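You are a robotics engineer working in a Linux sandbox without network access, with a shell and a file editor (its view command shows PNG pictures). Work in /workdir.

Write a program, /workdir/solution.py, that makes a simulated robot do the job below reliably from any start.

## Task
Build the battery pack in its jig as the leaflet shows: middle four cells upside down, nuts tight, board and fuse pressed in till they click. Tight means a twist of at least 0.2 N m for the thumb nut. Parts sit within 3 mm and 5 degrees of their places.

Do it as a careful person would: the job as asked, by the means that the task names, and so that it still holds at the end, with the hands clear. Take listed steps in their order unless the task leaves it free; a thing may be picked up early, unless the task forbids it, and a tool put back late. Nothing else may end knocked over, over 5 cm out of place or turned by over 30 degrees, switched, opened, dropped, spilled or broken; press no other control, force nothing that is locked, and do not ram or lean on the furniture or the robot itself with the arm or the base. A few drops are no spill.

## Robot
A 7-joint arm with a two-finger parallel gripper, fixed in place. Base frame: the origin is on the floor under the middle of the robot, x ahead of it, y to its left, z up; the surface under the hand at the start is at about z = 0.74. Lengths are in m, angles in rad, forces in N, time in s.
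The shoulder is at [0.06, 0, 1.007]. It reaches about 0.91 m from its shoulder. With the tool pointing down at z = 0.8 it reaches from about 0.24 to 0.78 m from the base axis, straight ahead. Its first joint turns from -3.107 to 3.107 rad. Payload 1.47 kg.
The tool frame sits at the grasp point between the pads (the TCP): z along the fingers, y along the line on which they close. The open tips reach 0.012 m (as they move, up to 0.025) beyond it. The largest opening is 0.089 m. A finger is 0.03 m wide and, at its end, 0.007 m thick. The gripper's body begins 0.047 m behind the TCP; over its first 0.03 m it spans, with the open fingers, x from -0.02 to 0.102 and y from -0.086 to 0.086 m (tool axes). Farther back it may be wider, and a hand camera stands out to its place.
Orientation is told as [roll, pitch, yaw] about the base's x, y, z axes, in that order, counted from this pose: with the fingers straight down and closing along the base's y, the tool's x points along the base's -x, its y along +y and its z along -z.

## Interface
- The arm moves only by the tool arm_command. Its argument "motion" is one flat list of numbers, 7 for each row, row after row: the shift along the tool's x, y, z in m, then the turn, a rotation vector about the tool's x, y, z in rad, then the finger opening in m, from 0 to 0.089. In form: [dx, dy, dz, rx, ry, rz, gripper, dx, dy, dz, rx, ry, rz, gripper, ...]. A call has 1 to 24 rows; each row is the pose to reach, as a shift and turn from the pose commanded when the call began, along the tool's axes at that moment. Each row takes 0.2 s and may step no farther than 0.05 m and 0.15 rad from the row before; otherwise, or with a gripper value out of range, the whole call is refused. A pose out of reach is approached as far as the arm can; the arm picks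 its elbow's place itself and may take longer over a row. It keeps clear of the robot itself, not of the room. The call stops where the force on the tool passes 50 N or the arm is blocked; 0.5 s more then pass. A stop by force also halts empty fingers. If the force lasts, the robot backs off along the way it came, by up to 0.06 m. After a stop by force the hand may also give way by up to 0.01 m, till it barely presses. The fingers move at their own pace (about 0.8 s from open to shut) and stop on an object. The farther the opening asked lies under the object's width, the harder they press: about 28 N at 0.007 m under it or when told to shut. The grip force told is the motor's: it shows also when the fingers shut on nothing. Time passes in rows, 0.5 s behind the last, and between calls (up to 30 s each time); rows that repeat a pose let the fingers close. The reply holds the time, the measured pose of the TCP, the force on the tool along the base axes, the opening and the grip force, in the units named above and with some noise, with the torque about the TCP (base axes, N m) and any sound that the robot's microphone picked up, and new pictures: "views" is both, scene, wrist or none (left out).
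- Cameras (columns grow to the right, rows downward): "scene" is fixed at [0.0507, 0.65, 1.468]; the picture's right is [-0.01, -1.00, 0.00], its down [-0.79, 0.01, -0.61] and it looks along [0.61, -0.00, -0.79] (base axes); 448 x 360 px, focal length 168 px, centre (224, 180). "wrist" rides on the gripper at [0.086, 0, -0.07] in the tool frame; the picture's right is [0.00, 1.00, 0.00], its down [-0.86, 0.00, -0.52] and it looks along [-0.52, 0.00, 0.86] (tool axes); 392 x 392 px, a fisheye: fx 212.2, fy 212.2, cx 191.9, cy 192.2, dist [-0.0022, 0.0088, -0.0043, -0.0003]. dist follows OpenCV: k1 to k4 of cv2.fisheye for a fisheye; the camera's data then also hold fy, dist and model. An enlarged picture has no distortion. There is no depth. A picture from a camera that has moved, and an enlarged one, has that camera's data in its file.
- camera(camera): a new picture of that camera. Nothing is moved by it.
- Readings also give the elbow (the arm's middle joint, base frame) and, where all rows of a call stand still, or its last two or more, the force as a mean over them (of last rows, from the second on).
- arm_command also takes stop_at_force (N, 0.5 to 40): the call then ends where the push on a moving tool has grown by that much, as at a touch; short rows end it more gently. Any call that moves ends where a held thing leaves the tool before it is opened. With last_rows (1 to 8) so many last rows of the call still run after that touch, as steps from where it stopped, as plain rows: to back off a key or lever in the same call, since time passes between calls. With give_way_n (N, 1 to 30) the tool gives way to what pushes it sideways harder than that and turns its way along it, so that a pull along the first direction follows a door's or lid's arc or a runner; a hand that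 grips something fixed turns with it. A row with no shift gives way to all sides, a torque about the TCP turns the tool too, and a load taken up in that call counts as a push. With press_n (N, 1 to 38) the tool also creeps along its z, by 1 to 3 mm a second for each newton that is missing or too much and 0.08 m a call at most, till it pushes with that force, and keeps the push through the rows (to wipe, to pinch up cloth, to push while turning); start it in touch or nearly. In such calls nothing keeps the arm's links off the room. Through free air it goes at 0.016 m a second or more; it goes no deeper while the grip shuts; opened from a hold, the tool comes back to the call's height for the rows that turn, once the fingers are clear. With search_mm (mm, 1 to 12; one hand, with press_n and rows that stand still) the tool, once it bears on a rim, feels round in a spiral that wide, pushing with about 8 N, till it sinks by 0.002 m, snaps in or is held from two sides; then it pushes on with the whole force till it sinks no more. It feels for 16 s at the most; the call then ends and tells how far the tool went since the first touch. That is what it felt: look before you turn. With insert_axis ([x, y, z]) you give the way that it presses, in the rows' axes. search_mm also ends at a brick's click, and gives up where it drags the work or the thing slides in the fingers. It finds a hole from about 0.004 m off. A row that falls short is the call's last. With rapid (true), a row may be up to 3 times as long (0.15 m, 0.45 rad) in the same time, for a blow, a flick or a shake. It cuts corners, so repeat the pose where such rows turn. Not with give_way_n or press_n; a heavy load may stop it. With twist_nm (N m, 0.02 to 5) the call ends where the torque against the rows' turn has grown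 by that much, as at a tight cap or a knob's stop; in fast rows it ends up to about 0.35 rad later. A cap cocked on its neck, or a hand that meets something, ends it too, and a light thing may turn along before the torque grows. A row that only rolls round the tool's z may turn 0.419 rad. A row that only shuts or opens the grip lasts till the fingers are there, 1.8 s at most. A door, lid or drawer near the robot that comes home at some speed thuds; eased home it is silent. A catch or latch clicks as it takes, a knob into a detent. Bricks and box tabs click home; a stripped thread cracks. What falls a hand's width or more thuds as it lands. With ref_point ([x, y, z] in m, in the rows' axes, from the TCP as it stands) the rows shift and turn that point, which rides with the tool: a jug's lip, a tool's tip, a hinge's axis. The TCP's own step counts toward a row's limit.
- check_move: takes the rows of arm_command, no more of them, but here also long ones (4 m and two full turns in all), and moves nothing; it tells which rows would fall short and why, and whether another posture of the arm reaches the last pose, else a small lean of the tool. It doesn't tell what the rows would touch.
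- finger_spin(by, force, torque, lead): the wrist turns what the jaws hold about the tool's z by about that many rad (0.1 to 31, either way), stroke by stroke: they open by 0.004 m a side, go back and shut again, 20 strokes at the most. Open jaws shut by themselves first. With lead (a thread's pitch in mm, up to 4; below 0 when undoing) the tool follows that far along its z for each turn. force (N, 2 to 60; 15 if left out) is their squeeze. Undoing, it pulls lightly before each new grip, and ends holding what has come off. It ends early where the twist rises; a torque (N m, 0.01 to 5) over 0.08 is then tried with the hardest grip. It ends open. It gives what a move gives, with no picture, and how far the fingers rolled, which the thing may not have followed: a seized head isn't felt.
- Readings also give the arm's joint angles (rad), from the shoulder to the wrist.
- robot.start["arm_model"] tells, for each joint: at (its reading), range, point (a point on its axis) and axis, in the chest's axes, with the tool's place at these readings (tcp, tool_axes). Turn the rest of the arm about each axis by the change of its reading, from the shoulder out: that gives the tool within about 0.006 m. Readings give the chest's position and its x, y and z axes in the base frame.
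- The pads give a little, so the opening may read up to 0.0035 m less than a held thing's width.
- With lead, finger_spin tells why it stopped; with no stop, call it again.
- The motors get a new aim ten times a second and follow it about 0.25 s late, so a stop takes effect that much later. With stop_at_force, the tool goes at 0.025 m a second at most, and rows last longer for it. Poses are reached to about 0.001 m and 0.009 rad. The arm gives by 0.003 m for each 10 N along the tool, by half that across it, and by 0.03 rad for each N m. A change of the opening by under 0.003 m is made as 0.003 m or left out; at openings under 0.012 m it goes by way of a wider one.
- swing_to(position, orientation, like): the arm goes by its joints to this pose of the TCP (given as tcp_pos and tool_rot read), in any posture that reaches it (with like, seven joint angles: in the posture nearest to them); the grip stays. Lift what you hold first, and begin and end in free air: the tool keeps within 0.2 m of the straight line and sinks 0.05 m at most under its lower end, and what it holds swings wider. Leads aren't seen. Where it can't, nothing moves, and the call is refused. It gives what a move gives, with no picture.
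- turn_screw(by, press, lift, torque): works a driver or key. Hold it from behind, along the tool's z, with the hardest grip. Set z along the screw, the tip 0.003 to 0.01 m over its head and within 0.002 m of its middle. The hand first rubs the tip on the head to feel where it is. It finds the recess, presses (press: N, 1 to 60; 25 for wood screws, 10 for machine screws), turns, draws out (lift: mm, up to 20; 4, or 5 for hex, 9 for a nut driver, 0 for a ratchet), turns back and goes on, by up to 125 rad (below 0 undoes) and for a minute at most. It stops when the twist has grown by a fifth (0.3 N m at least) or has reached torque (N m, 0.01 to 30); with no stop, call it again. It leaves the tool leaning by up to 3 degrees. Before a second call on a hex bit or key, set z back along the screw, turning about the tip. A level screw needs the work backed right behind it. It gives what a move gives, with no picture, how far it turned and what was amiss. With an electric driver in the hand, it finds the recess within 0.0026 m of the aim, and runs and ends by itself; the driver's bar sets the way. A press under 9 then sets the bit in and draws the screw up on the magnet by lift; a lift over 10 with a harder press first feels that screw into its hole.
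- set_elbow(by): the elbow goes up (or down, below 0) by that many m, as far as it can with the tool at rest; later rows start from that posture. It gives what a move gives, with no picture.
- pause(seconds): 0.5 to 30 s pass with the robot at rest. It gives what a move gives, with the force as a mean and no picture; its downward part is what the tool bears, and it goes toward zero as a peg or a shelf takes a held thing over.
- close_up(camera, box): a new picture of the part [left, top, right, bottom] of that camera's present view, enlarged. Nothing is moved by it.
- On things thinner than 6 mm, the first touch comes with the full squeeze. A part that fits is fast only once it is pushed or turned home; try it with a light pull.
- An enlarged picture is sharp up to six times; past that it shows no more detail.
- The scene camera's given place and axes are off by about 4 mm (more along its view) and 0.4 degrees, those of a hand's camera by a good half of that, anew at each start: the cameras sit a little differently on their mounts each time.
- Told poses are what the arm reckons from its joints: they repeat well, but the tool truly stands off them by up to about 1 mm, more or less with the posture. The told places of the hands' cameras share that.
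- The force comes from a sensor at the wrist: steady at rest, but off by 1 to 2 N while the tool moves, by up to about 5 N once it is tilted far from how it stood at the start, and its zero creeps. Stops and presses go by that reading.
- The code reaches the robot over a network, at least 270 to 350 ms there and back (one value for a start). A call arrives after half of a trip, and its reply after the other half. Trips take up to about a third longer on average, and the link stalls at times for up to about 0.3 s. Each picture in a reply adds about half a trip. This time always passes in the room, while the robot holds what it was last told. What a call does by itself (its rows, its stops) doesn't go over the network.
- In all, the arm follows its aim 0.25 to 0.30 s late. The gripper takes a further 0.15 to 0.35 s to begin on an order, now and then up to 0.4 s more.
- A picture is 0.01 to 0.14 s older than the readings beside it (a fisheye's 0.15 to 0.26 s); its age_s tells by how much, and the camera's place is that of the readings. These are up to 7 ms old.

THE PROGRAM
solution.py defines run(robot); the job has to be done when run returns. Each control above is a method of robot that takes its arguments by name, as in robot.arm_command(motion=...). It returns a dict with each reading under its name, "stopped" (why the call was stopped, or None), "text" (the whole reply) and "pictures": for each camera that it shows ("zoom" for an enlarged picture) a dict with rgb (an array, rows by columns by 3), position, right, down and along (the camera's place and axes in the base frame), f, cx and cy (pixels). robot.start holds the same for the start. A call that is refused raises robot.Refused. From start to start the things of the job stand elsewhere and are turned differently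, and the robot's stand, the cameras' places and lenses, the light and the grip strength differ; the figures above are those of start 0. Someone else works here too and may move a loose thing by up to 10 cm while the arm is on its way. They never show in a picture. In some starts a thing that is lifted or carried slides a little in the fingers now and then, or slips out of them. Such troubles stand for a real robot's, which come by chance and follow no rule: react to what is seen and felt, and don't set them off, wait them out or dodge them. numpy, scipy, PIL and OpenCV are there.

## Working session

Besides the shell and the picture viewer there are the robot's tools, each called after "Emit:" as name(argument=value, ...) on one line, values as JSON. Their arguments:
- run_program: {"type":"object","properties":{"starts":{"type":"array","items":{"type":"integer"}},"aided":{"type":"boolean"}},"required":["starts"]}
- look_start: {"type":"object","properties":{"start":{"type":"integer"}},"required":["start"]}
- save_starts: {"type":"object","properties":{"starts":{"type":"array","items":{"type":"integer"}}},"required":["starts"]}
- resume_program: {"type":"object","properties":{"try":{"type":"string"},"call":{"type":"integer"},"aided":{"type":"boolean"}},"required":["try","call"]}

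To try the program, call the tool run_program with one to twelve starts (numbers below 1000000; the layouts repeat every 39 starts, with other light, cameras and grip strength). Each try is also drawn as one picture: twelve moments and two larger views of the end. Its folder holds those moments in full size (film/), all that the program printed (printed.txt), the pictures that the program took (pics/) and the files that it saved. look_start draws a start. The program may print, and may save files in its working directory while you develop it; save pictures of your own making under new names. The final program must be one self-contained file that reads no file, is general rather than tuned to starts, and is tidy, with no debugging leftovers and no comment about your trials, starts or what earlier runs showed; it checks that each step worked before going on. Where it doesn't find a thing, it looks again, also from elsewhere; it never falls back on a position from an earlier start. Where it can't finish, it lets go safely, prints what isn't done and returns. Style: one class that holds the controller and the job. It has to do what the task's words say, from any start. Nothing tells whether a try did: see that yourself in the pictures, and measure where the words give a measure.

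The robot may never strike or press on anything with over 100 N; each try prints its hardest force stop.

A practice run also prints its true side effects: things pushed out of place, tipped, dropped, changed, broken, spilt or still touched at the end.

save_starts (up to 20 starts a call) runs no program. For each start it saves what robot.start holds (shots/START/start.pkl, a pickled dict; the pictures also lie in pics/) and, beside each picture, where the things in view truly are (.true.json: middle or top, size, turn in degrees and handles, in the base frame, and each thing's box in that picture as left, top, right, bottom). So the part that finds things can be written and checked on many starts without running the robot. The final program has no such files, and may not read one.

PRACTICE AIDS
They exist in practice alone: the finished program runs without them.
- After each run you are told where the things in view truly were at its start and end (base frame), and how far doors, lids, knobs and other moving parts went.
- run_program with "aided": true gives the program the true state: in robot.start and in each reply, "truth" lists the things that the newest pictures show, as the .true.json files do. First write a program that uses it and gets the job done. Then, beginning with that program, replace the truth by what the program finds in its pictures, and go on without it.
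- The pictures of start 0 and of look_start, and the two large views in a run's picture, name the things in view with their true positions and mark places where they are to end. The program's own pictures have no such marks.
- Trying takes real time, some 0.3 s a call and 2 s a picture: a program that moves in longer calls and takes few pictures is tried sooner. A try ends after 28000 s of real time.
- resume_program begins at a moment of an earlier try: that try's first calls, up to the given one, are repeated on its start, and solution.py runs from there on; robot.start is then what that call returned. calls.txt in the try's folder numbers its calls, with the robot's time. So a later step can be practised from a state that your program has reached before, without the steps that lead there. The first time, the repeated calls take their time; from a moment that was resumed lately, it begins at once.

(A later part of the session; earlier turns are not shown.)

```bash
cd /workdir; ls; wc -l src/*; cat src/6_job.py
```

```text
__pycache__
build.sh
dev
lg.sh
mk.py
mont.py
ov.py
pics
runs
shots
solution.py
src
start0
   234 src/1_geom.py
   278 src/2_parts.py
   282 src/3_vision.py
   249 src/4_arm.py
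   283 src/5_see.py
   538 src/6_job.py
   124 src/9_dev.py
  1988 total

    # ------------------------------------------------------------ handling

    def find(self, *parts):
        """The loose things of these kinds, the surest first; looks round if none is beyond doubt."""
        for search in range(3):
            known = sorted((thing for part in parts for thing in self.loose(part)),
                           key=lambda thing: (thing.doubts, parts.index(thing.part), -thing.score))
            if known and known[0].doubts <= search + 1:
                return [thing for thing in known if thing.doubts == known[0].doubts]
            if search < 2:
                self.grip(OPEN)
                self.survey(wide=search > 0)
        raise RuntimeError(f"no {parts[0].name} is to be seen")

    def confirm(self, thing):
        """Makes sure from where the hand is that a thing lies where the map has it, and measures it."""
        self.look()
        if not any(other is thing for other in self.things):
            raise RuntimeError(f"the {thing.part.name} isn't where it was")
        if not self.measure(thing):
            thing.doubts += 1
            raise RuntimeError(f"the {thing.part.name} doesn't look like one from near by")

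    def inspect(self, thing):
        """Goes to look at a thing from above."""
        self.opening = max(self.opening, 0.05)
        self.travel(self.viewpoints(apply(thing.pose, thing.part.corners.mean(0)), 0.22)[0])
        self.confirm(thing)

    def take(self, thing, grasps):
        """Picks a thing up. Tells whether there was room for one of these grasps."""
        for looks in range(5):
            way = next(self.ways_to_take(thing, grasps), None)
            if way is None:
                return False
            tool = way[0] @ way[1].tool
            if looks and apart(self.aim, tool) < 0.015 and angle_between(self.aim, tool) < 0.3:
                self.seize(thing, *way)
                self.rise()
                return True
            self.opening = max(self.opening, 0.05)
            self.travel(raised(tool, HOVER))
            self.confirm(thing)
        raise RuntimeError(f"the {thing.part.name} doesn't stay put")

    def seize(self, thing, T, grasp, spare):
        """Comes down on a thing at the pose T from just over it, grips it and lifts it a little."""
        tool, self.opening = T @ grasp.tool, grasp.width + spare
        over = raised(tool, HOVER)
        self.follow(self.line(self.aim, over, 0.03) + self.line(over, raised(tool, 0.03), 0.008))
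        if self.feel(tool) > 0.002 and self.feel(tool, 3) > 0.002:
            self.shunned.append(tool)
            self.move(raised(self.aim, HOVER))
            raise RuntimeError(f"the fingers met something on their way down to the {thing.part.name}")
        self.grip(grasp.width - 0.008)
        if not -0.0045 < self.gap - grasp.width < 0.003:
            self.grip(grasp.width + spare)
            self.move(raised(self.aim, HOVER))
            raise RuntimeError(f"the fingers didn't close on the {thing.part.name}")
        centred = grasp.tool @ twist(-untwist(inv(self.tool) @ tool) * [1, 0, 1, 0, 1, 0])
        self.held, self.grasp = thing, SimpleNamespace(tool=centred, width=grasp.width)
        thing.in_pack = False
        self.move(raised(self.aim, 0.025), 0.008)

    def retake(self, thing, way):
        """Picks up a thing that has just been measured."""
        self.travel(raised(way[0] @ way[1].tool, HOVER))
        self.seize(thing, *way)
        self.rise()

    def let_go(self, spare=0.01):
        """Opens the fingers a little and draws them up off the thing."""
        thing, self.held = self.held, None
        self.grip(self.grasp.width + spare)
        across = self.aim[:3, 1]
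        self.move(pose(*0.02 * ([0, 0, 1] - across * across[2])) @ self.aim, 0.01)
        return thing

    def set_down(self, part, then=()):
        """Sets the held thing on a free spot of the mat as this part, so that a grasp of then fits it."""
        for _ in range(4):
            T = next(self.places_for(part, then), None)
            if T is None:
                break
            self.travel(raised(T @ self.grasp.tool, HOVER))
            self.look()
            self.check_hold()
            tool = T @ self.grasp.tool
            if self.has_room(raised(tool, 0.002), self.grasp.width, 0.01) and self.has_berth(self.held, T, 0.009):
                self.move(raised(tool, 0.03))
                if self.feel(raised(tool, -0.003), 3, 0.002) < 0.01:
                    thing = self.let_go()
                    thing.part, thing.pose, thing.doubts = part, T, 0
                    return thing
                self.move(raised(tool, HOVER))
            self.avoided.append(T[:2, 3])
        raise RuntimeError(f"there is no free spot for the {part.name}")

    def has_berth(self, thing, T, margin):
        """Whether a thing at this pose on the mat keeps this far from the others."""
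        return self.room(apply(raised(T, margin + MM), thing.part.skin), thing) > margin

    def places_for(self, part, then):
        corners = apply(part.rest, part.corners)
        for margin in (0.012, 0.002):
            for spot in self.free_spots(np.abs(corners[:, :2]).max(0).min() + 2 * margin):
                poses = [pose(*spot, TABLE, yaw) @ part.rest for yaw in turns(12)]
                for T in sorted(poses, key=lambda T: angle_between(T @ self.grasp.tool, self.aim)):
                    grasps = [(raised(T, 0.002), self.grasp)] + [(T, grasp) for grasp in then[:1]]
                    if self.is_mat(apply(T, part.skin)) and self.has_berth(self.held, T, 0.01 + margin) and all(
                            self.has_room(at @ grasp.tool, grasp.width, SPARE + margin) and self.reaches(at @ grasp.tool)
                            for at, grasp in grasps):
                        yield T

    def is_mat(self, points):
        return self.mat[self.on_map(points[:, :2])].mean() > 0.9

    def ways_to_shove(self, thing):
        """Poses of the fingertips behind a thing, and shifts after which the hand can take it."""
        points = apply(thing.pose, thing.part.skin)
        foot = np.r_[points[:, :2].mean(0), max(points[:, 2].min(), TABLE)]
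        out = foot[:2] - self.arm.points[0, :2]
        headings = [yaw_of(wall.pose) + turn for wall in self.things for turn in turns(4)
                    if wall is not thing and distance_to(wall.part.solids[0], apply(inv(wall.pose), points)).min() < 0.03]
        headings += [np.arctan2(out[1], out[0]) + turn for turn in sorted(wrap(turns(24)), key=abs)]
        for length, heading in product((0.03, 0.07, 0.13, 0.2), headings):
            back, side = pose(yaw=heading)[:3, :2].T
            shifts = [pose(*-back * way) for way in np.linspace(0, length, 7)]
            if not (all(self.has_berth(thing, shift @ thing.pose, 0.0001) for shift in shifts[2:])
                    and self.is_mat(apply(shifts[-1], points))):
                continue
            behind = foot + back * (((points - foot) @ back).max() + 0.005)
            tools = (fingertips_at(behind + side * aside * MM + back * 0.004 * np.tan(np.radians(tilt)), heading, tilt)
                     for aside in (0, 4, -4, 8, -8, 12, -12) for tilt in (10, 30, 45, 55))
            tool = next((tool for tool in tools if all(self.has_room(raised(shift @ tool, 0.002), RAKE, 0, thing)
                                                       for shift in shifts) and self.reaches(tool)), None)
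            if tool is not None and any(self.ways_to_take(thing, thing.part.grasps + thing.part.rough, shifts[-1])):
                yield tool, shifts[-1]

    def shove(self, thing):
        """Pushes a thing over the mat with the fingertips, to where the hand can take it."""
        way = None if thing.part is CELL else next(self.ways_to_shove(thing), None)
        if way is None:
            raise RuntimeError(f"there is no room to take the {thing.part.name}")
        tool, shift = way
        self.grip(RAKE)
        self.travel(raised(tool, 0.025))
        if self.feel(raised(tool, -0.003), 3, 0.002) < 0.005:
            start = raised(self.aim, 0.002)
            self.follow([start, start])
            self.follow(self.line(start, shift @ start, 0.004), stop_at_force=8)
            thing.pose = pose(*(self.tool - start)[:2, 3] * 0.85) @ thing.pose
        else:
            self.shunned.append(tool)
        self.move(self.aim @ pose(z=-0.03), 0.01)
        self.inspect(thing)

    def topple(self, fuse, face):
        """Tips a fuse that stands on the mat over its face. Tells whether the fingertips had room for that."""
        for side, turn in product((1, -1), turns(4)):
            way = side * face[:2] / norm(face[:2])
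            tool = fingertips_at(np.r_[fuse.pose[:2, 3], TABLE + 0.009], np.arctan2(way[1], way[0]) + turn)
            start, end, beyond = (pose(*way * length) @ tool for length in (-0.026, 0.002, 0.025))
            if self.reaches(start) and all(self.has_room(raised(T, -0.006), 0, 0) for T in (start, tool, beyond)):
                self.grip(0)
                self.travel(raised(start, 0.03))
                self.feel(start, 3)
                self.follow(self.line(self.aim, end, 0.004), stop_at_force=4)
                return True
        return False

    def lay_flat(self, fuse):
        """Sees to a fuse that doesn't lie flat on the mat: topples it, or else carries it to a free spot."""
        axes = self.measure_tumbled(fuse)
        if axes is None:
            return
        if not (abs(axes[0, 2]) < 0.2 and fuse.pose[2, 3] < TABLE + 0.012 and self.topple(fuse, axes[0])):
            heights = np.arange(-4, np.abs(axes[:, 2]) @ FUSE_BODY / MM - 1)
            grasps = (grasp for height, aside in product(heights, (0, 0.002, -0.002))
                      for axis, width in zip(axes, (5, 19)) if abs(axis[2]) < 0.65
                      for grasp in top_grasps(width, height, (0, 4, -4), leans=TILTS + FAR[:1], deep=4,
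                                              frame=pose(yaw=np.arctan2(-axis[0], axis[1])) @ pose(y=aside)))
            way = next(self.ways_to_take(fuse, grasps), None)
            if way is None:
                raise RuntimeError("there is no room to take the fuse")
            self.retake(fuse, way)
            self.set_down(TUMBLED)
        self.forget(fuse)
        self.opening = 0.05
        self.move(raised(self.aim, HOVER))
        self.look()

    def put_aside(self, thing, then=()):
        """Moves a thing, with any grasp, to a free spot where a grasp of then fits it."""
        for tries in range(4):
            if self.take(thing, thing.part.rough + thing.part.grasps):
                return self.set_down(thing.part, then)
            (self.shove if tries else self.inspect)(thing)
        raise RuntimeError(f"there is no room to take the {thing.part.name}")

    def rider_on(self, carrier):
        """A loose thing that lies on this one, if there is any."""
        middle, half, _ = carrier.part.solids[0]
        for thing in sorted(self.things, key=lambda thing: thing.doubts):
            aside = np.abs(apply(inv(carrier.pose), thing.pose[:3, 3]) - middle) - half
            if (self.is_loose(thing) and thing.part not in (*FIXED, carrier.part) and thing.doubts < 2
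                    and thing.pose[2, 3] > carrier.pose[2, 3] + 0.003 and aside[:2].max() < 0.005):
                return thing
        return None

    def fetch(self, thing, grasps):
        """Takes a thing with one of these grasps; where none fits, it first moves it to a free spot."""
        for _ in range(5 if thing.part in CARRIERS else 0):
            self.inspect(thing)
            rider = self.rider_on(thing)
            if rider is None:
                break
            (self.lay_flat if rider.part in (FUSE, TUMBLED) else self.put_aside)(rider)
        if not self.take(thing, grasps):
            self.put_aside(thing, grasps)
            if not self.take(thing, grasps):
                raise RuntimeError(f"there is no room to take the {thing.part.name}")

    # ------------------------------------------------------------ putting parts into the pack

    def placed(self, part, near=None):
        """The thing of this kind that is in the pack (near a pose), if there is one."""
        return next((thing for thing in self.things if thing.part is part and thing.in_pack
                     and (near is None or apart(thing.pose, near) < 0.01)), None)

    def seat(self, x, y, z, base=None):
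        """A pose over the jig (mm), in line with a part that is in the pack, if one is given."""
        T = self.placed(base).pose if base else self.jig.pose
        return pose(*T[:2, 3], self.jig.pose[2, 3], yaw_of(T)) @ pose(x * MM, y * MM, z * MM)

    def way_in(self, target):
        """The pose of the held part in the pack, and how far over it the fingers have to let go."""
        ways = []
        for T in self.equals(self.held.part, target):
            tool = T @ self.grasp.tool
            if self.reaches(tool):
                drop = next((drop for drop in np.arange(0, 0.02, MM)
                             if self.has_room(raised(tool, drop), self.grasp.width, 0.006)), None)
                if drop is not None:
                    ways.append((drop + 0.001 * abs(posture(self.arm, tool)[6]), len(ways), T, drop))
        if not ways:
            raise RuntimeError(f"there is no way to put the {self.held.part.name} in")
        return min(ways)[2:]

    def bears(self, way, force):
        """Presses with this force at most, and takes the load off. Tells whether the tool sank by less than way."""
        level = self.tool[2, 3] - way
        self.push(force, way + MM)
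        borne = self.tool[2, 3] > level
        self.push(0)
        return borne

    def hold_over(self, target, height):
        """Brings the held part to this height over a pose, as it is seen to sit in the fingers."""
        for looks in range(3):
            hover = raised(target @ self.grasp.tool, height)
            if looks and norm(hover[:3, 3] - self.aim[:3, 3]) < 0.003 and angle_between(hover, self.aim) < 0.03:
                break
            self.travel(hover)
            if not self.check_hold():
                raise RuntimeError(f"the {self.held.part.name} doesn't sit in the fingers as it should")

    def insert(self, target, depth, within=0.00035):
        """Lowers the held part to a pose, where it could be stopped at depth over it by a rim.

        Where it is stopped, it is tried a little to each side. Gives the pose that the part is to have.
        """
        name, (target, drop) = self.held.part.name, self.way_in(target)
        self.hold_over(target, depth + 0.008)
        goal, slack = raised(target @ self.grasp.tool, drop), min(0.003, max(depth / 2, 0.002))
        self.settle(raised(goal, depth + 0.006 - drop), within)
        goal = raised(self.aim, goal[2, 3] - self.aim[2, 3])
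        for x, y in PROBES:
            tried = pose(*self.jig.pose[:3, :3] @ [x * MM, y * MM, 0]) @ goal
            if x or y:
                over = raised(tried, self.tool[2, 3] - goal[2, 3] + 0.005)
                self.follow([raised(self.aim, 0.005), over])
            short = self.feel(tried, 5, 0.003 if depth > 0.01 else 0.0015)
            print('   insert', name, 'drop', drop, 'probe', x, y, 'short', round(short, 4))  #DBG
            if short < slack or not self.bears(short - slack, 8):
                return target
        self.move(raised(goal, depth + 0.01), 0.008)
        raise RuntimeError(f"the {name} doesn't go in")

    def plug(self, seat):
        """Sets the held fuse into the springs of its socket, lined up with it by sight. Gives its pose there.

        The grip on it is too small to press it home.
        """
        seat = self.way_in(seat)[0]
        self.hold_over(seat, 0.0145)
        for aside in (0, 0.8, -0.8):
            seen = self.find_socket(seat) @ pose(aside * MM)
            goal = seen @ self.grasp.tool
            self.settle(raised(goal, 0.0095), 0.0003)
            print('   plug', aside, 'settled', (apply(inv(seen), self.held.pose[:3, 3]) / MM).round(2))  #DBG
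            self.feel(raised(self.aim, -0.0065), 3, 0.0015)
            print('   plug', aside, 'felt', (apply(inv(seen), self.held.pose[:3, 3]) / MM).round(2), self.force - self.idle)  #DBG
            self.push(13, 0.008, goal)
            print('   plug', aside, 'pushed', (apply(inv(seen), self.held.pose[:3, 3]) / MM).round(2), self.force - self.idle, self.clicked)  #DBG
            height = self.tool[2, 3] - goal[2, 3]
            self.push(2, over=goal)
            print('   plug', aside, 'eased', (apply(inv(seen), self.held.pose[:3, 3]) / MM).round(2), self.force - self.idle, self.clicked)  #DBG
            if height < 0.006:
                return raised(seat, max(height, 0))
            self.follow([raised(self.aim, 0.005)])
            self.move(raised(goal, 0.0145))
        raise RuntimeError("the fuse doesn't go in")

    def leave(self, target):
        """Lets go of a part in the pack. Tells whether it then sits at its place."""
        thing = self.let_go(0.006)
        thing.pose, thing.in_pack, self.opening = target, True, max(self.opening, 0.05)
        self.move(raised(self.aim, 0.04))
        return self.sits(thing, target)

    def put_in(self, target, depth, within=0.00035):
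        """Puts the held part at its place; where it comes to lie askew, it takes it and tries again."""
        thing = self.held
        for _ in range(3):
            seat = self.insert(target, depth, within)
            if self.leave(seat) or self.sits_as_seen_from_above(thing, seat):
                return
            if thing.score < SEEN:
                self.forget(thing)
                break
            way = next(self.ways_to_take(thing, [self.grasp] + thing.part.grasps), None)
            if way is None:
                break
            self.retake(thing, way)
        raise RuntimeError(f"the {thing.part.name} doesn't sit at its place")

    def press_home(self):
        """Pushes harder and harder till a click is heard, and once more; then takes the load off."""
        start = self.tool
        for force in (12, 23, 34, 45):
            home = self.clicked
            self.push(force, over=start)
            print('   push', force, self.tool[:3, 3], self.force, self.clicked)  #DBG
            if home:
                break
        self.push(0)

    def click_home(self, thing, seat):
        """Presses a part in the pack home with the fingertips, if it hasn't clicked yet, and checks that it sits."""
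        seat, name = min(self.equals(thing.part, seat), key=lambda T: angle_between(T, thing.pose)), thing.part.name
        if not self.clicked:
            if thing.score < SEEN:
                self.sits_as_seen_from_above(thing, thing.pose)
            top = max((middle + [0, 0, half[2]] for middle, half, _ in thing.part.solids), key=lambda point: point[2])
            tools = [fingertips_at(apply(seat, top), yaw_of(seat) + turn) for turn in turns(4)]
            tool = next((tool for tool in tools if self.reaches(tool)), tools[0])
            there = thing.score > SEEN
            if there:
                self.grip(0)
                self.travel(raised(tool, 0.02))
                short = self.feel(raised(tool, -0.004), 3, 0.002)
                print('   fingertips', round(short - 0.004, 4))  #DBG
                there = 0.002 < short < 0.012
                if there:
                    self.press_home()
                self.move(raised(self.aim, 0.03))
                self.grip(0.05)
                self.move(raised(self.aim, 0.03))
            if not there:
                self.forget(thing)
                raise RuntimeError(f"the {name} hasn't stayed in its place")
        if not (self.clicked and (self.sits(thing, seat) or self.sits_as_seen_from_above(thing, seat))):
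            raise RuntimeError(f"the {name} hasn't clicked home")

    # ------------------------------------------------------------ the steps

    def get_ready(self):
        self.find_jig()
        self.calibrate()
        self.survey()

    def next_cell(self, grasps):
        """A cell to go on with: one that lies, else one that stands outside the tray, else any."""
        cells = self.find(CELL, LYING_CELL)
        cells.sort(key=lambda cell: (cell.part is CELL, cell.pose[2, 3] > TABLE + 0.002, apart(cell.pose, self.jig.pose)))
        return next((cell for cell in cells if cell.part is LYING_CELL or any(self.ways_to_take(cell, grasps))), cells[0])

    def set_cell(self, x, y):
        """Sets a cell in. One that goes upside down is first laid down and then taken by its other end."""
        turned = abs(x) < 25
        cell = self.next_cell(PLUS_END if turned else CELL.grasps)
        if cell.part is CELL and turned:
            self.fetch(cell, PLUS_END)
            self.set_down(LYING_CELL, MINUS_END)
        if cell.part is LYING_CELL:
            self.fetch(cell, MINUS_END if turned else PLUS_END)
        else:
            self.fetch(cell, CELL.grasps)
        self.put_in(self.seat(x, y, 6) @ (UPSIDE_DOWN if turned else np.eye(4)), 0.07, 0.001)

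    def set_part(self, part, x, z, depth, base=None):
        self.fetch(self.find(part)[0], part.grasps)
        self.put_in(self.seat(x, 0, z, base), depth)

    def set_nut(self, x):
        """Starts a nut on its stud, if there is none yet, and runs it down till it is tight."""
        seat = self.seat(x, 0, 83)
        nut = self.placed(NUT, seat)
        if nut:
            way = next(self.ways_to_take(nut, NUT.grasps), None)
            if way is None:
                raise RuntimeError("there is no room for the fingers round a nut")
            self.opening = way[1].width + way[2]
            self.travel(raised(way[0] @ way[1].tool, 0.02))
            self.feel(way[0] @ way[1].tool)
        else:
            self.fetch(self.find(NUT)[0], NUT.grasps)
            self.insert(raised(seat, 0.0065), 0.0035)
            if self.tool[2, 2] > -np.cos(0.04):
                raise RuntimeError("the nut has tilted in the fingers")
            self.follow([self.aim @ pose(yaw=0.3 * k) for k in range(1, 8)], press_n=5, twist_nm=0.15)
            nut, self.held = self.held, None
            nut.in_pack = True
        tight = self.tighten(nut, seat)
        self.opening = 0.05
        self.move(raised(self.aim, HOVER), 0.015)
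        if not (tight and self.sits(nut, seat)):
            raise RuntimeError("a nut isn't tight on the lid")

    def tighten(self, nut, seat):
        """Turns the nut between the fingers till it is tight. Tells whether it came tight."""
        axis, home = self.tool[:2, 3], (seat @ NUT.grasps[0].tool)[2, 3]
        for _ in range(6):
            reply = self.call("finger_spin", by=31, lead=1.0, torque=TIGHT)
            self.aim, self.opening = self.tool, self.gap
            nut.pose = raised(seat, max(0, self.tool[2, 3] - home))
            if self.gap < 0.028:
                self.forget(nut)
                break
            if "rose to the torque" in (reply["stopped"] or ""):
                return True
            if self.tool[2, 3] < home - 0.002:
                break
            self.settle(tool_pose(*axis, self.tool[2, 3], heading_of(self.tool)), 0.0006)
        return False

    def set_board(self):
        seat = self.seat(12.5, 0, 83.3)
        seat[:2, 3] = (self.placed(LONG_STRIP).pose[:2, 3] + self.placed(SHORT_STRIP).pose[:2, 3]) / 2
        if not self.placed(BOARD):
            self.fetch(self.find(BOARD)[0], BOARD.grasps)
            self.clicked = False
            seat = raised(self.insert(raised(seat, 0.004), 0.009), -0.004)
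            self.press_home()
            self.leave(seat)
        self.click_home(self.placed(BOARD), seat)

    def flat_fuse(self):
        """The fuse, once it lies flat on the mat."""
        for _ in range(6):
            fuse = self.find(FUSE, TUMBLED)[0]
            if fuse.part is FUSE and not fuse.doubts and fuse.pose[2, 3] < TABLE + 0.006:
                return fuse
            self.lay_flat(fuse)
        raise RuntimeError("the fuse doesn't come to lie flat")

    def set_fuse(self):
        seat = self.seat(16, 0, 91.6, BOARD)
        if not self.placed(FUSE):
            self.fetch(self.flat_fuse(), FUSE.grasps)
            self.clicked = False
            self.leave(self.plug(seat))
        self.click_home(self.placed(FUSE), seat)

    def steps(self):
        return [("finding the jig and the parts", self.get_ready),
                *[(f"cell {k + 1}", self.set_cell, x, y) for k, (x, y) in enumerate(POCKETS)],
                ("upper cell holder", self.set_part, UPPER, 0, 64, 0.030),
                ("long strip", self.set_part, LONG_STRIP, -25.4, 76, 0.003, UPPER),
                ("short strip", self.set_part, SHORT_STRIP, 50.4, 76, 0.003, UPPER),
                ("lid", self.set_part, LID, 0, 78, 0.019),
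                ("first nut", self.set_nut, STUDS[0]),
                ("second nut", self.set_nut, STUDS[1]),
                ("tightening the first nut again", self.set_nut, STUDS[0]),
                ("circuit board", self.set_board),
                ("fuse", self.set_fuse)]

    def recover(self):
        """Frees the hand after a step went wrong, and looks at what is there."""
        if not self.held and self.opening < self.gap - 0.002:
            self.grip(self.gap + 0.008)
        self.rise()
        if self.held:
            self.check_hold()
            self.set_down(self.held.part)
            self.rise()
        self.grip(OPEN)
        self.look()

    def give_up(self):
        """Lets go safely: on a free spot, or else on whatever lies below."""
        with suppress(RuntimeError):
            self.recover()
        with suppress(RuntimeError):
            if self.held:
                self.feel(raised(self.aim, TABLE - self.body(self.aim)[:, 2].min()), 3)
                self.let_go()

    def build(self, steps):
        """Does the steps in their order. Gives the names of those that aren't done."""
        for done, (name, step, *arguments) in enumerate(steps):
            for attempt in range(ATTEMPTS):
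                if attempt % 4 == 0:
                    self.shunned.clear()
                try:
                    if attempt:
                        self.recover()
                    step(*arguments)
                    break
                except RuntimeError as trouble:
                    print(f"{name}: {trouble}")
            else:
                self.give_up()
                return [name for name, *_ in steps[done:]]
        return []

    def work(self):
        undone = self.build(self.steps())
        with suppress(RuntimeError):
            self.rise()
            self.move(raised(self.aim, HOVER))
        print("Not done: " + ", ".join(undone) if undone else "The pack is built.")


def run(robot):
    PackBuilder(robot).work()
```

```bash
cd /workdir; cat src/4_arm.py
```

```text
# ---------------------------------------------------------------- the job

CRUISE = TABLE + 0.135
HOVER = 0.06
ATTEMPTS = 7
SPARE = 0.013
RAKE = 0.012
MAP_STEP, MAP_REACH = 0.004, 1.1
FIXED = (LEAFLET, JIG, TRAY, REST)
CARRIERS = (LID, UPPER, BOARD)
ON_SURFACE = [0.01, 0.01, 0.0002, 0.002, 0.002, 0.2]
ANYHOW = [0.005, 0.005, 0.005, 0.1, 0.1, 0.2]
LEANING = [0.003, 0.003, 0.0004, 0.04, 0.04, 0.01]
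IN_PLACE = [0.001, 0.001, 0.0004, 0.005, 0.005, 0.01]
GIVE = np.array([0.00015, 0.00015, 0.0003])
PROBES = [(0, 0), (1.4, 0), (-1.4, 0), (0, 1.4), (0, -1.4), (2.8, 0), (-2.8, 0), (2, 2), (-2, -2), (2, -2), (-2, 2)]
TIGHT = 0.35
SEEN = 0.25


class PackBuilder:
    """Drives the arm, keeps a map of the things on the table and builds the pack.

    A step that doesn't work out raises RuntimeError and is then tried again.
    """

    def __init__(self, robot):
        self.robot, self.arm = robot, arm_of(robot.start)
        self.things, self.shunned, self.avoided = [], [], []
        self.jig = self.held = self.grasp = None
        self.clicked, self.idle = False, np.zeros(3)
        self.mat = np.zeros((round(2 * MAP_REACH / MAP_STEP),) * 2, bool)
        self.note(robot.start)
        self.aim, self.opening = self.tool, OPEN
        self.lens = robot.start["pictures"]["wrist"]
        self.mount, self.mount_error = inv(self.tool) @ camera_pose(self.lens), np.eye(4)

    # ------------------------------------------------------------ moving

    def note(self, reply):
        self.tool = pose(*reply["tcp_pos"])
        self.tool[:3, :3] = Rotation.from_euler("xyz", reply["tool_rot"]).as_matrix() @ FINGERS_DOWN
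        self.joints, self.gap = np.array(reply["joint angles"]), reply["finger_gap"]
        self.force = np.array(reply["contact_force"])
        self.clicked |= any(sound in str(reply.get("heard")) for sound in ("snap", "click"))
        if self.held:
            self.held.pose = self.tool @ inv(self.grasp.tool)
        return reply

    def call(self, control, **arguments):
        """Runs one of the robot's controls that move, and notes its readings."""
        try:
            return self.note(getattr(self.robot, control)(**arguments))
        except self.robot.Refused as refusal:
            raise RuntimeError(f"{control} was refused: {refusal}") from None

    def follow(self, way, **options):
        """Goes through these poses, a row for each. Gives the reply; "stopped" tells of a stop."""
        for first in range(0, len(way), 24):
            rows = [[*untwist(inv(self.aim) @ T), self.opening] for T in way[first:first + 24]]
            reply = self.call("arm_command", motion=np.ravel(rows).tolist(), **options)
            self.aim = way[first + len(rows) - 1]
            if reply["stopped"] or norm(self.aim[:3, 3] - self.tool[:3, 3]) > 0.002:
                self.aim = self.tool
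            if reply["stopped"]:
                break
        if self.held and (self.gap < self.grasp.width - 0.005 or "left the tool" in (reply["stopped"] or "")):
            self.forget(self.held)
            name, self.held = self.held.part.name, None
            raise RuntimeError(f"the {name} slipped out of the fingers")
        return reply

    def line(self, start, goal, pace):
        step = untwist(inv(start) @ goal)
        count = int(np.ceil(max(norm(step[:3]) / pace, norm(step[3:]) / 0.12, 0.5)))
        return [start @ twist(step * k / count) for k in range(1, count + 1)]

    def move(self, goal, pace=0.03):
        """Goes straight to a pose through free air."""
        for _ in range(2):
            stopped = self.follow(self.line(self.aim, goal, pace))["stopped"]
            if stopped or norm(goal[:3, 3] - self.tool[:3, 3]) < 0.002:
                break
        if stopped or norm(goal[:3, 3] - self.tool[:3, 3]) > 0.005:
            self.shunned.append(goal)
            raise RuntimeError(f"the arm didn't get where it should: {stopped}")

    def feel(self, goal, force=6, pace=0.003):
        """Goes straight down to a pose, or till it touches something. Gives how far it stayed short."""
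        self.idle = self.force
        self.follow(self.line(self.aim, goal, pace), stop_at_force=force)
        return self.tool[2, 3] - goal[2, 3]

    def push(self, force, way=0.01, over=None):
        """Presses down with this force, or till the tool has sunk by way.

        The tool gives way to the sides, unless it is to stay over a pose.
        """
        floor = self.tool[2, 3] - way
        for _ in range(16):
            excess = self.force - self.idle - [0, 0, force]
            if (abs(excess[2]) < 2.5 and (over is not None or norm(excess[:2]) < 4.5)) or self.tool[2, 3] < floor:
                break
            step = self.tool[:3, :3] @ (GIVE * (excess @ self.tool[:3, :3]))
            if over is not None:
                step[:2] = 0.7 * (over - self.tool)[:2, 3]
            self.follow([pose(*step[:2], np.clip(step[2], -0.003, 0.008)) @ self.aim])
        self.aim = self.tool

    def settle(self, goal, within=0.00035):
        """Comes down to a pose anew till it is met closely, as the arm leaves out very small steps.

        With a load, it is the load's origin that has to meet its place.
        """
        aim, spot = goal, inv(self.grasp.tool)[:3, 3] if self.held else np.zeros(3)
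        for attempt in range(8):
            error = apply(goal - self.tool, spot)[:2]
            there = abs(goal[2, 3] - self.tool[2, 3]) < MM and angle_between(goal, self.tool) < 0.007
            if there and norm(error) < within * (1 + attempt / 8):
                return
            aim = pose(*error * (0, 0.8, 0.4)[min(attempt, 2)]) @ aim
            aside = pose(0.002, -0.002, 0.006) @ aim @ pose(yaw=0.02 * (-1) ** attempt)
            self.follow([aside, aside, raised(aim, 0.005), raised(aim, 0.003), raised(aim, 0.0015), aim])

    def grip(self, opening):
        self.opening = float(np.clip(opening, 0, OPEN))
        self.follow([self.aim])

    def aloft(self, tool):
        """A pose over this one at which the hand and its load clear all but the leaflet, as far as it is in reach."""
        lift = max(0.0, CRUISE - self.body(tool)[:, 2].min())
        inward = self.arm.points[0, :2] - tool[:2, 3]
        for share, way in product((1, 0.6, 0.3), (0, 0.01, -0.01, 0.02, -0.02, 0.04, -0.04, 0.07, -0.07)):
            over = pose(*inward / norm(inward) * way * share, lift * share) @ tool
            if posture(self.arm, over) is not None:
                return over
        return tool

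    def swing(self, goal, splits=3):
        """Goes to a pose by the joints, by way of further poses if need be. Tells whether it found a way."""
        joints = posture(self.arm, goal)
        if joints is None:
            return False
        way = [forward(self.arm, angles)[0] for angles in np.linspace(self.joints, joints, 17)]
        if self.is_clear(way[1:-1], 0.015):
            angles = Rotation.from_matrix(goal[:3, :3] @ FINGERS_DOWN).as_euler("xyz")
            try:
                reply = self.call("swing_to", position=goal[:3, 3].tolist(), orientation=angles.tolist(),
                                  like=joints.tolist())
            except RuntimeError:
                pass
            else:
                self.aim = self.tool if reply["stopped"] else goal
                if reply["stopped"]:
                    self.follow([self.aim])
                    raise RuntimeError(f"a swing was stopped: {reply['stopped']}")
                return True
        middle, shoulder = way[8].copy(), self.arm.points[0, :2]
        out = (way[0][:2, 3] + goal[:2, 3]) / 2 - shoulder
        middle[:2, 3] = shoulder + out * np.clip(norm(out), 0.42, 0.52) / norm(out)
        middle[2, 3] = max(way[0][2, 3], goal[2, 3]) + 0.02
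        return splits > 0 and self.swing(self.aloft(middle), splits - 1) and self.swing(goal, splits - 1)

    def travel(self, goal):
        """Goes to a pose: straight where it is near and the way is clear, else up, across and down."""
        near = apart(self.aim, goal) < 0.12 and angle_between(self.aim, goal) < 0.3
        if not (near and self.is_clear(self.line(self.aim, goal, 0.01), 0.006)):
            self.rise()
            if not self.swing(self.aloft(goal)):
                self.shunned.append(goal)
                raise RuntimeError("there is no clear way to a pose")
        if norm(untwist(inv(self.aim) @ goal)) > 1e-4:
            self.move(goal)

    def rise(self):
        over = self.aloft(self.aim)
        if over[2, 3] > self.aim[2, 3] + 0.005:
            self.move(over)

    # ------------------------------------------------------------ room for the hand

    def body(self, tool):
        """Points on the hand and on what it holds, with the tool at this pose."""
        points = list(hand_skin(round(self.gap, 3)))
        if self.held:
            points.append(apply(inv(self.grasp.tool), self.held.part.skin))
        return apply(tool, np.vstack(points))

    def room(self, points, own=None):
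        """The least distance, up to 3 cm, of these points from the table and the things on the map."""
        least = min(0.03, points[:, 2].min() - TABLE)
        for thing in self.things:
            if thing is not own and thing is not self.held and thing.part is not TUMBLED:
                ends = apply(thing.pose, thing.part.corners)
                near = points[((points > ends.min(0) - least) & (points < ends.max(0) + least)).all(1)]
                if len(near):
                    near = apply(inv(thing.pose), near)
                    least = min(least, *[distance_to(solid, near).min() for solid in thing.part.solids])
        return least

    def is_clear(self, way, margin):
        return all(self.room(self.body(tool)) > margin for tool in way)

    def has_room(self, tool, width, spare, own=None):
        """Whether the hand, gripping this width and opened by spare, keeps clear of everything."""
        for gap in (width + spare, width):
            fingers, rest = (apply(tool, points) for points in hand_skin(round(gap, 3)))
            if self.room(fingers + [0, 0, 0.0015], own) < 0.002 or self.room(rest, own) < 0.007:
                return False
        return True

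    def reaches(self, tool):
        """Whether the arm gets to this pose and to the one from which it comes down to it."""
        if any(apart(tool, bad) < 0.02 and angle_between(tool, bad) < 0.1 for bad in self.shunned):
            return False
        low = posture(self.arm, tool)
        high = None if low is None else posture(self.arm, raised(tool, HOVER))
        return high is not None and np.abs(high - low).max() < 0.8

    def equals(self, part, T):
        """The poses that a part's symmetry makes the same as T."""
        return [T @ pose(yaw=yaw) for yaw in turns((part.symmetry or 24) if upright(T) else 1)]

    def ways_to_take(self, thing, grasps, shift=np.eye(4)):
        """The poses of a (shifted) thing, grasps and openings with which the hand can take it, best first."""
        for grasp in grasps:
            poses = [T for T in self.equals(thing.part, shift @ thing.pose) if self.reaches(T @ grasp.tool)]
            poses.sort(key=lambda T: angle_between(T @ grasp.tool, self.aim))
            for spare, T in product((SPARE + 0.005, SPARE, SPARE - 0.006), poses):
                if self.has_room(T @ grasp.tool, grasp.width, spare, thing):
                    yield T, grasp, min(spare, SPARE)

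    def free_spots(self, size):
        """Places on the mat, in easy reach, with this much room around them; the roomiest first."""
        free = self.mat.astype(np.uint8)
        for thing in self.things:
            if thing is not self.held:
                corners = (apply(thing.pose, thing.part.corners)[:, 1::-1] + MAP_REACH) / MAP_STEP
                cv2.fillConvexPoly(free, cv2.convexHull(corners.astype(np.int32)), 0)
        for spot in self.avoided:
            cv2.circle(free, [int(v) for v in (spot[::-1] + MAP_REACH) / MAP_STEP], 3, 0, -1)
        room = cv2.distanceTransform(free, cv2.DIST_L2, 5)[::5, ::5] * MAP_STEP
        spots, room = np.argwhere(room > size) * 5 * MAP_STEP - MAP_REACH, room[room > size]
        radius = norm(spots - self.arm.points[0, :2], axis=1)
        cost = 0.05 * norm(spots - self.jig.pose[:2, 3], axis=1) - np.minimum(room, 0.08)
        easy = (radius > 0.33) & (radius < 0.62)
        return spots[easy][cost[easy].argsort()][:60]
```

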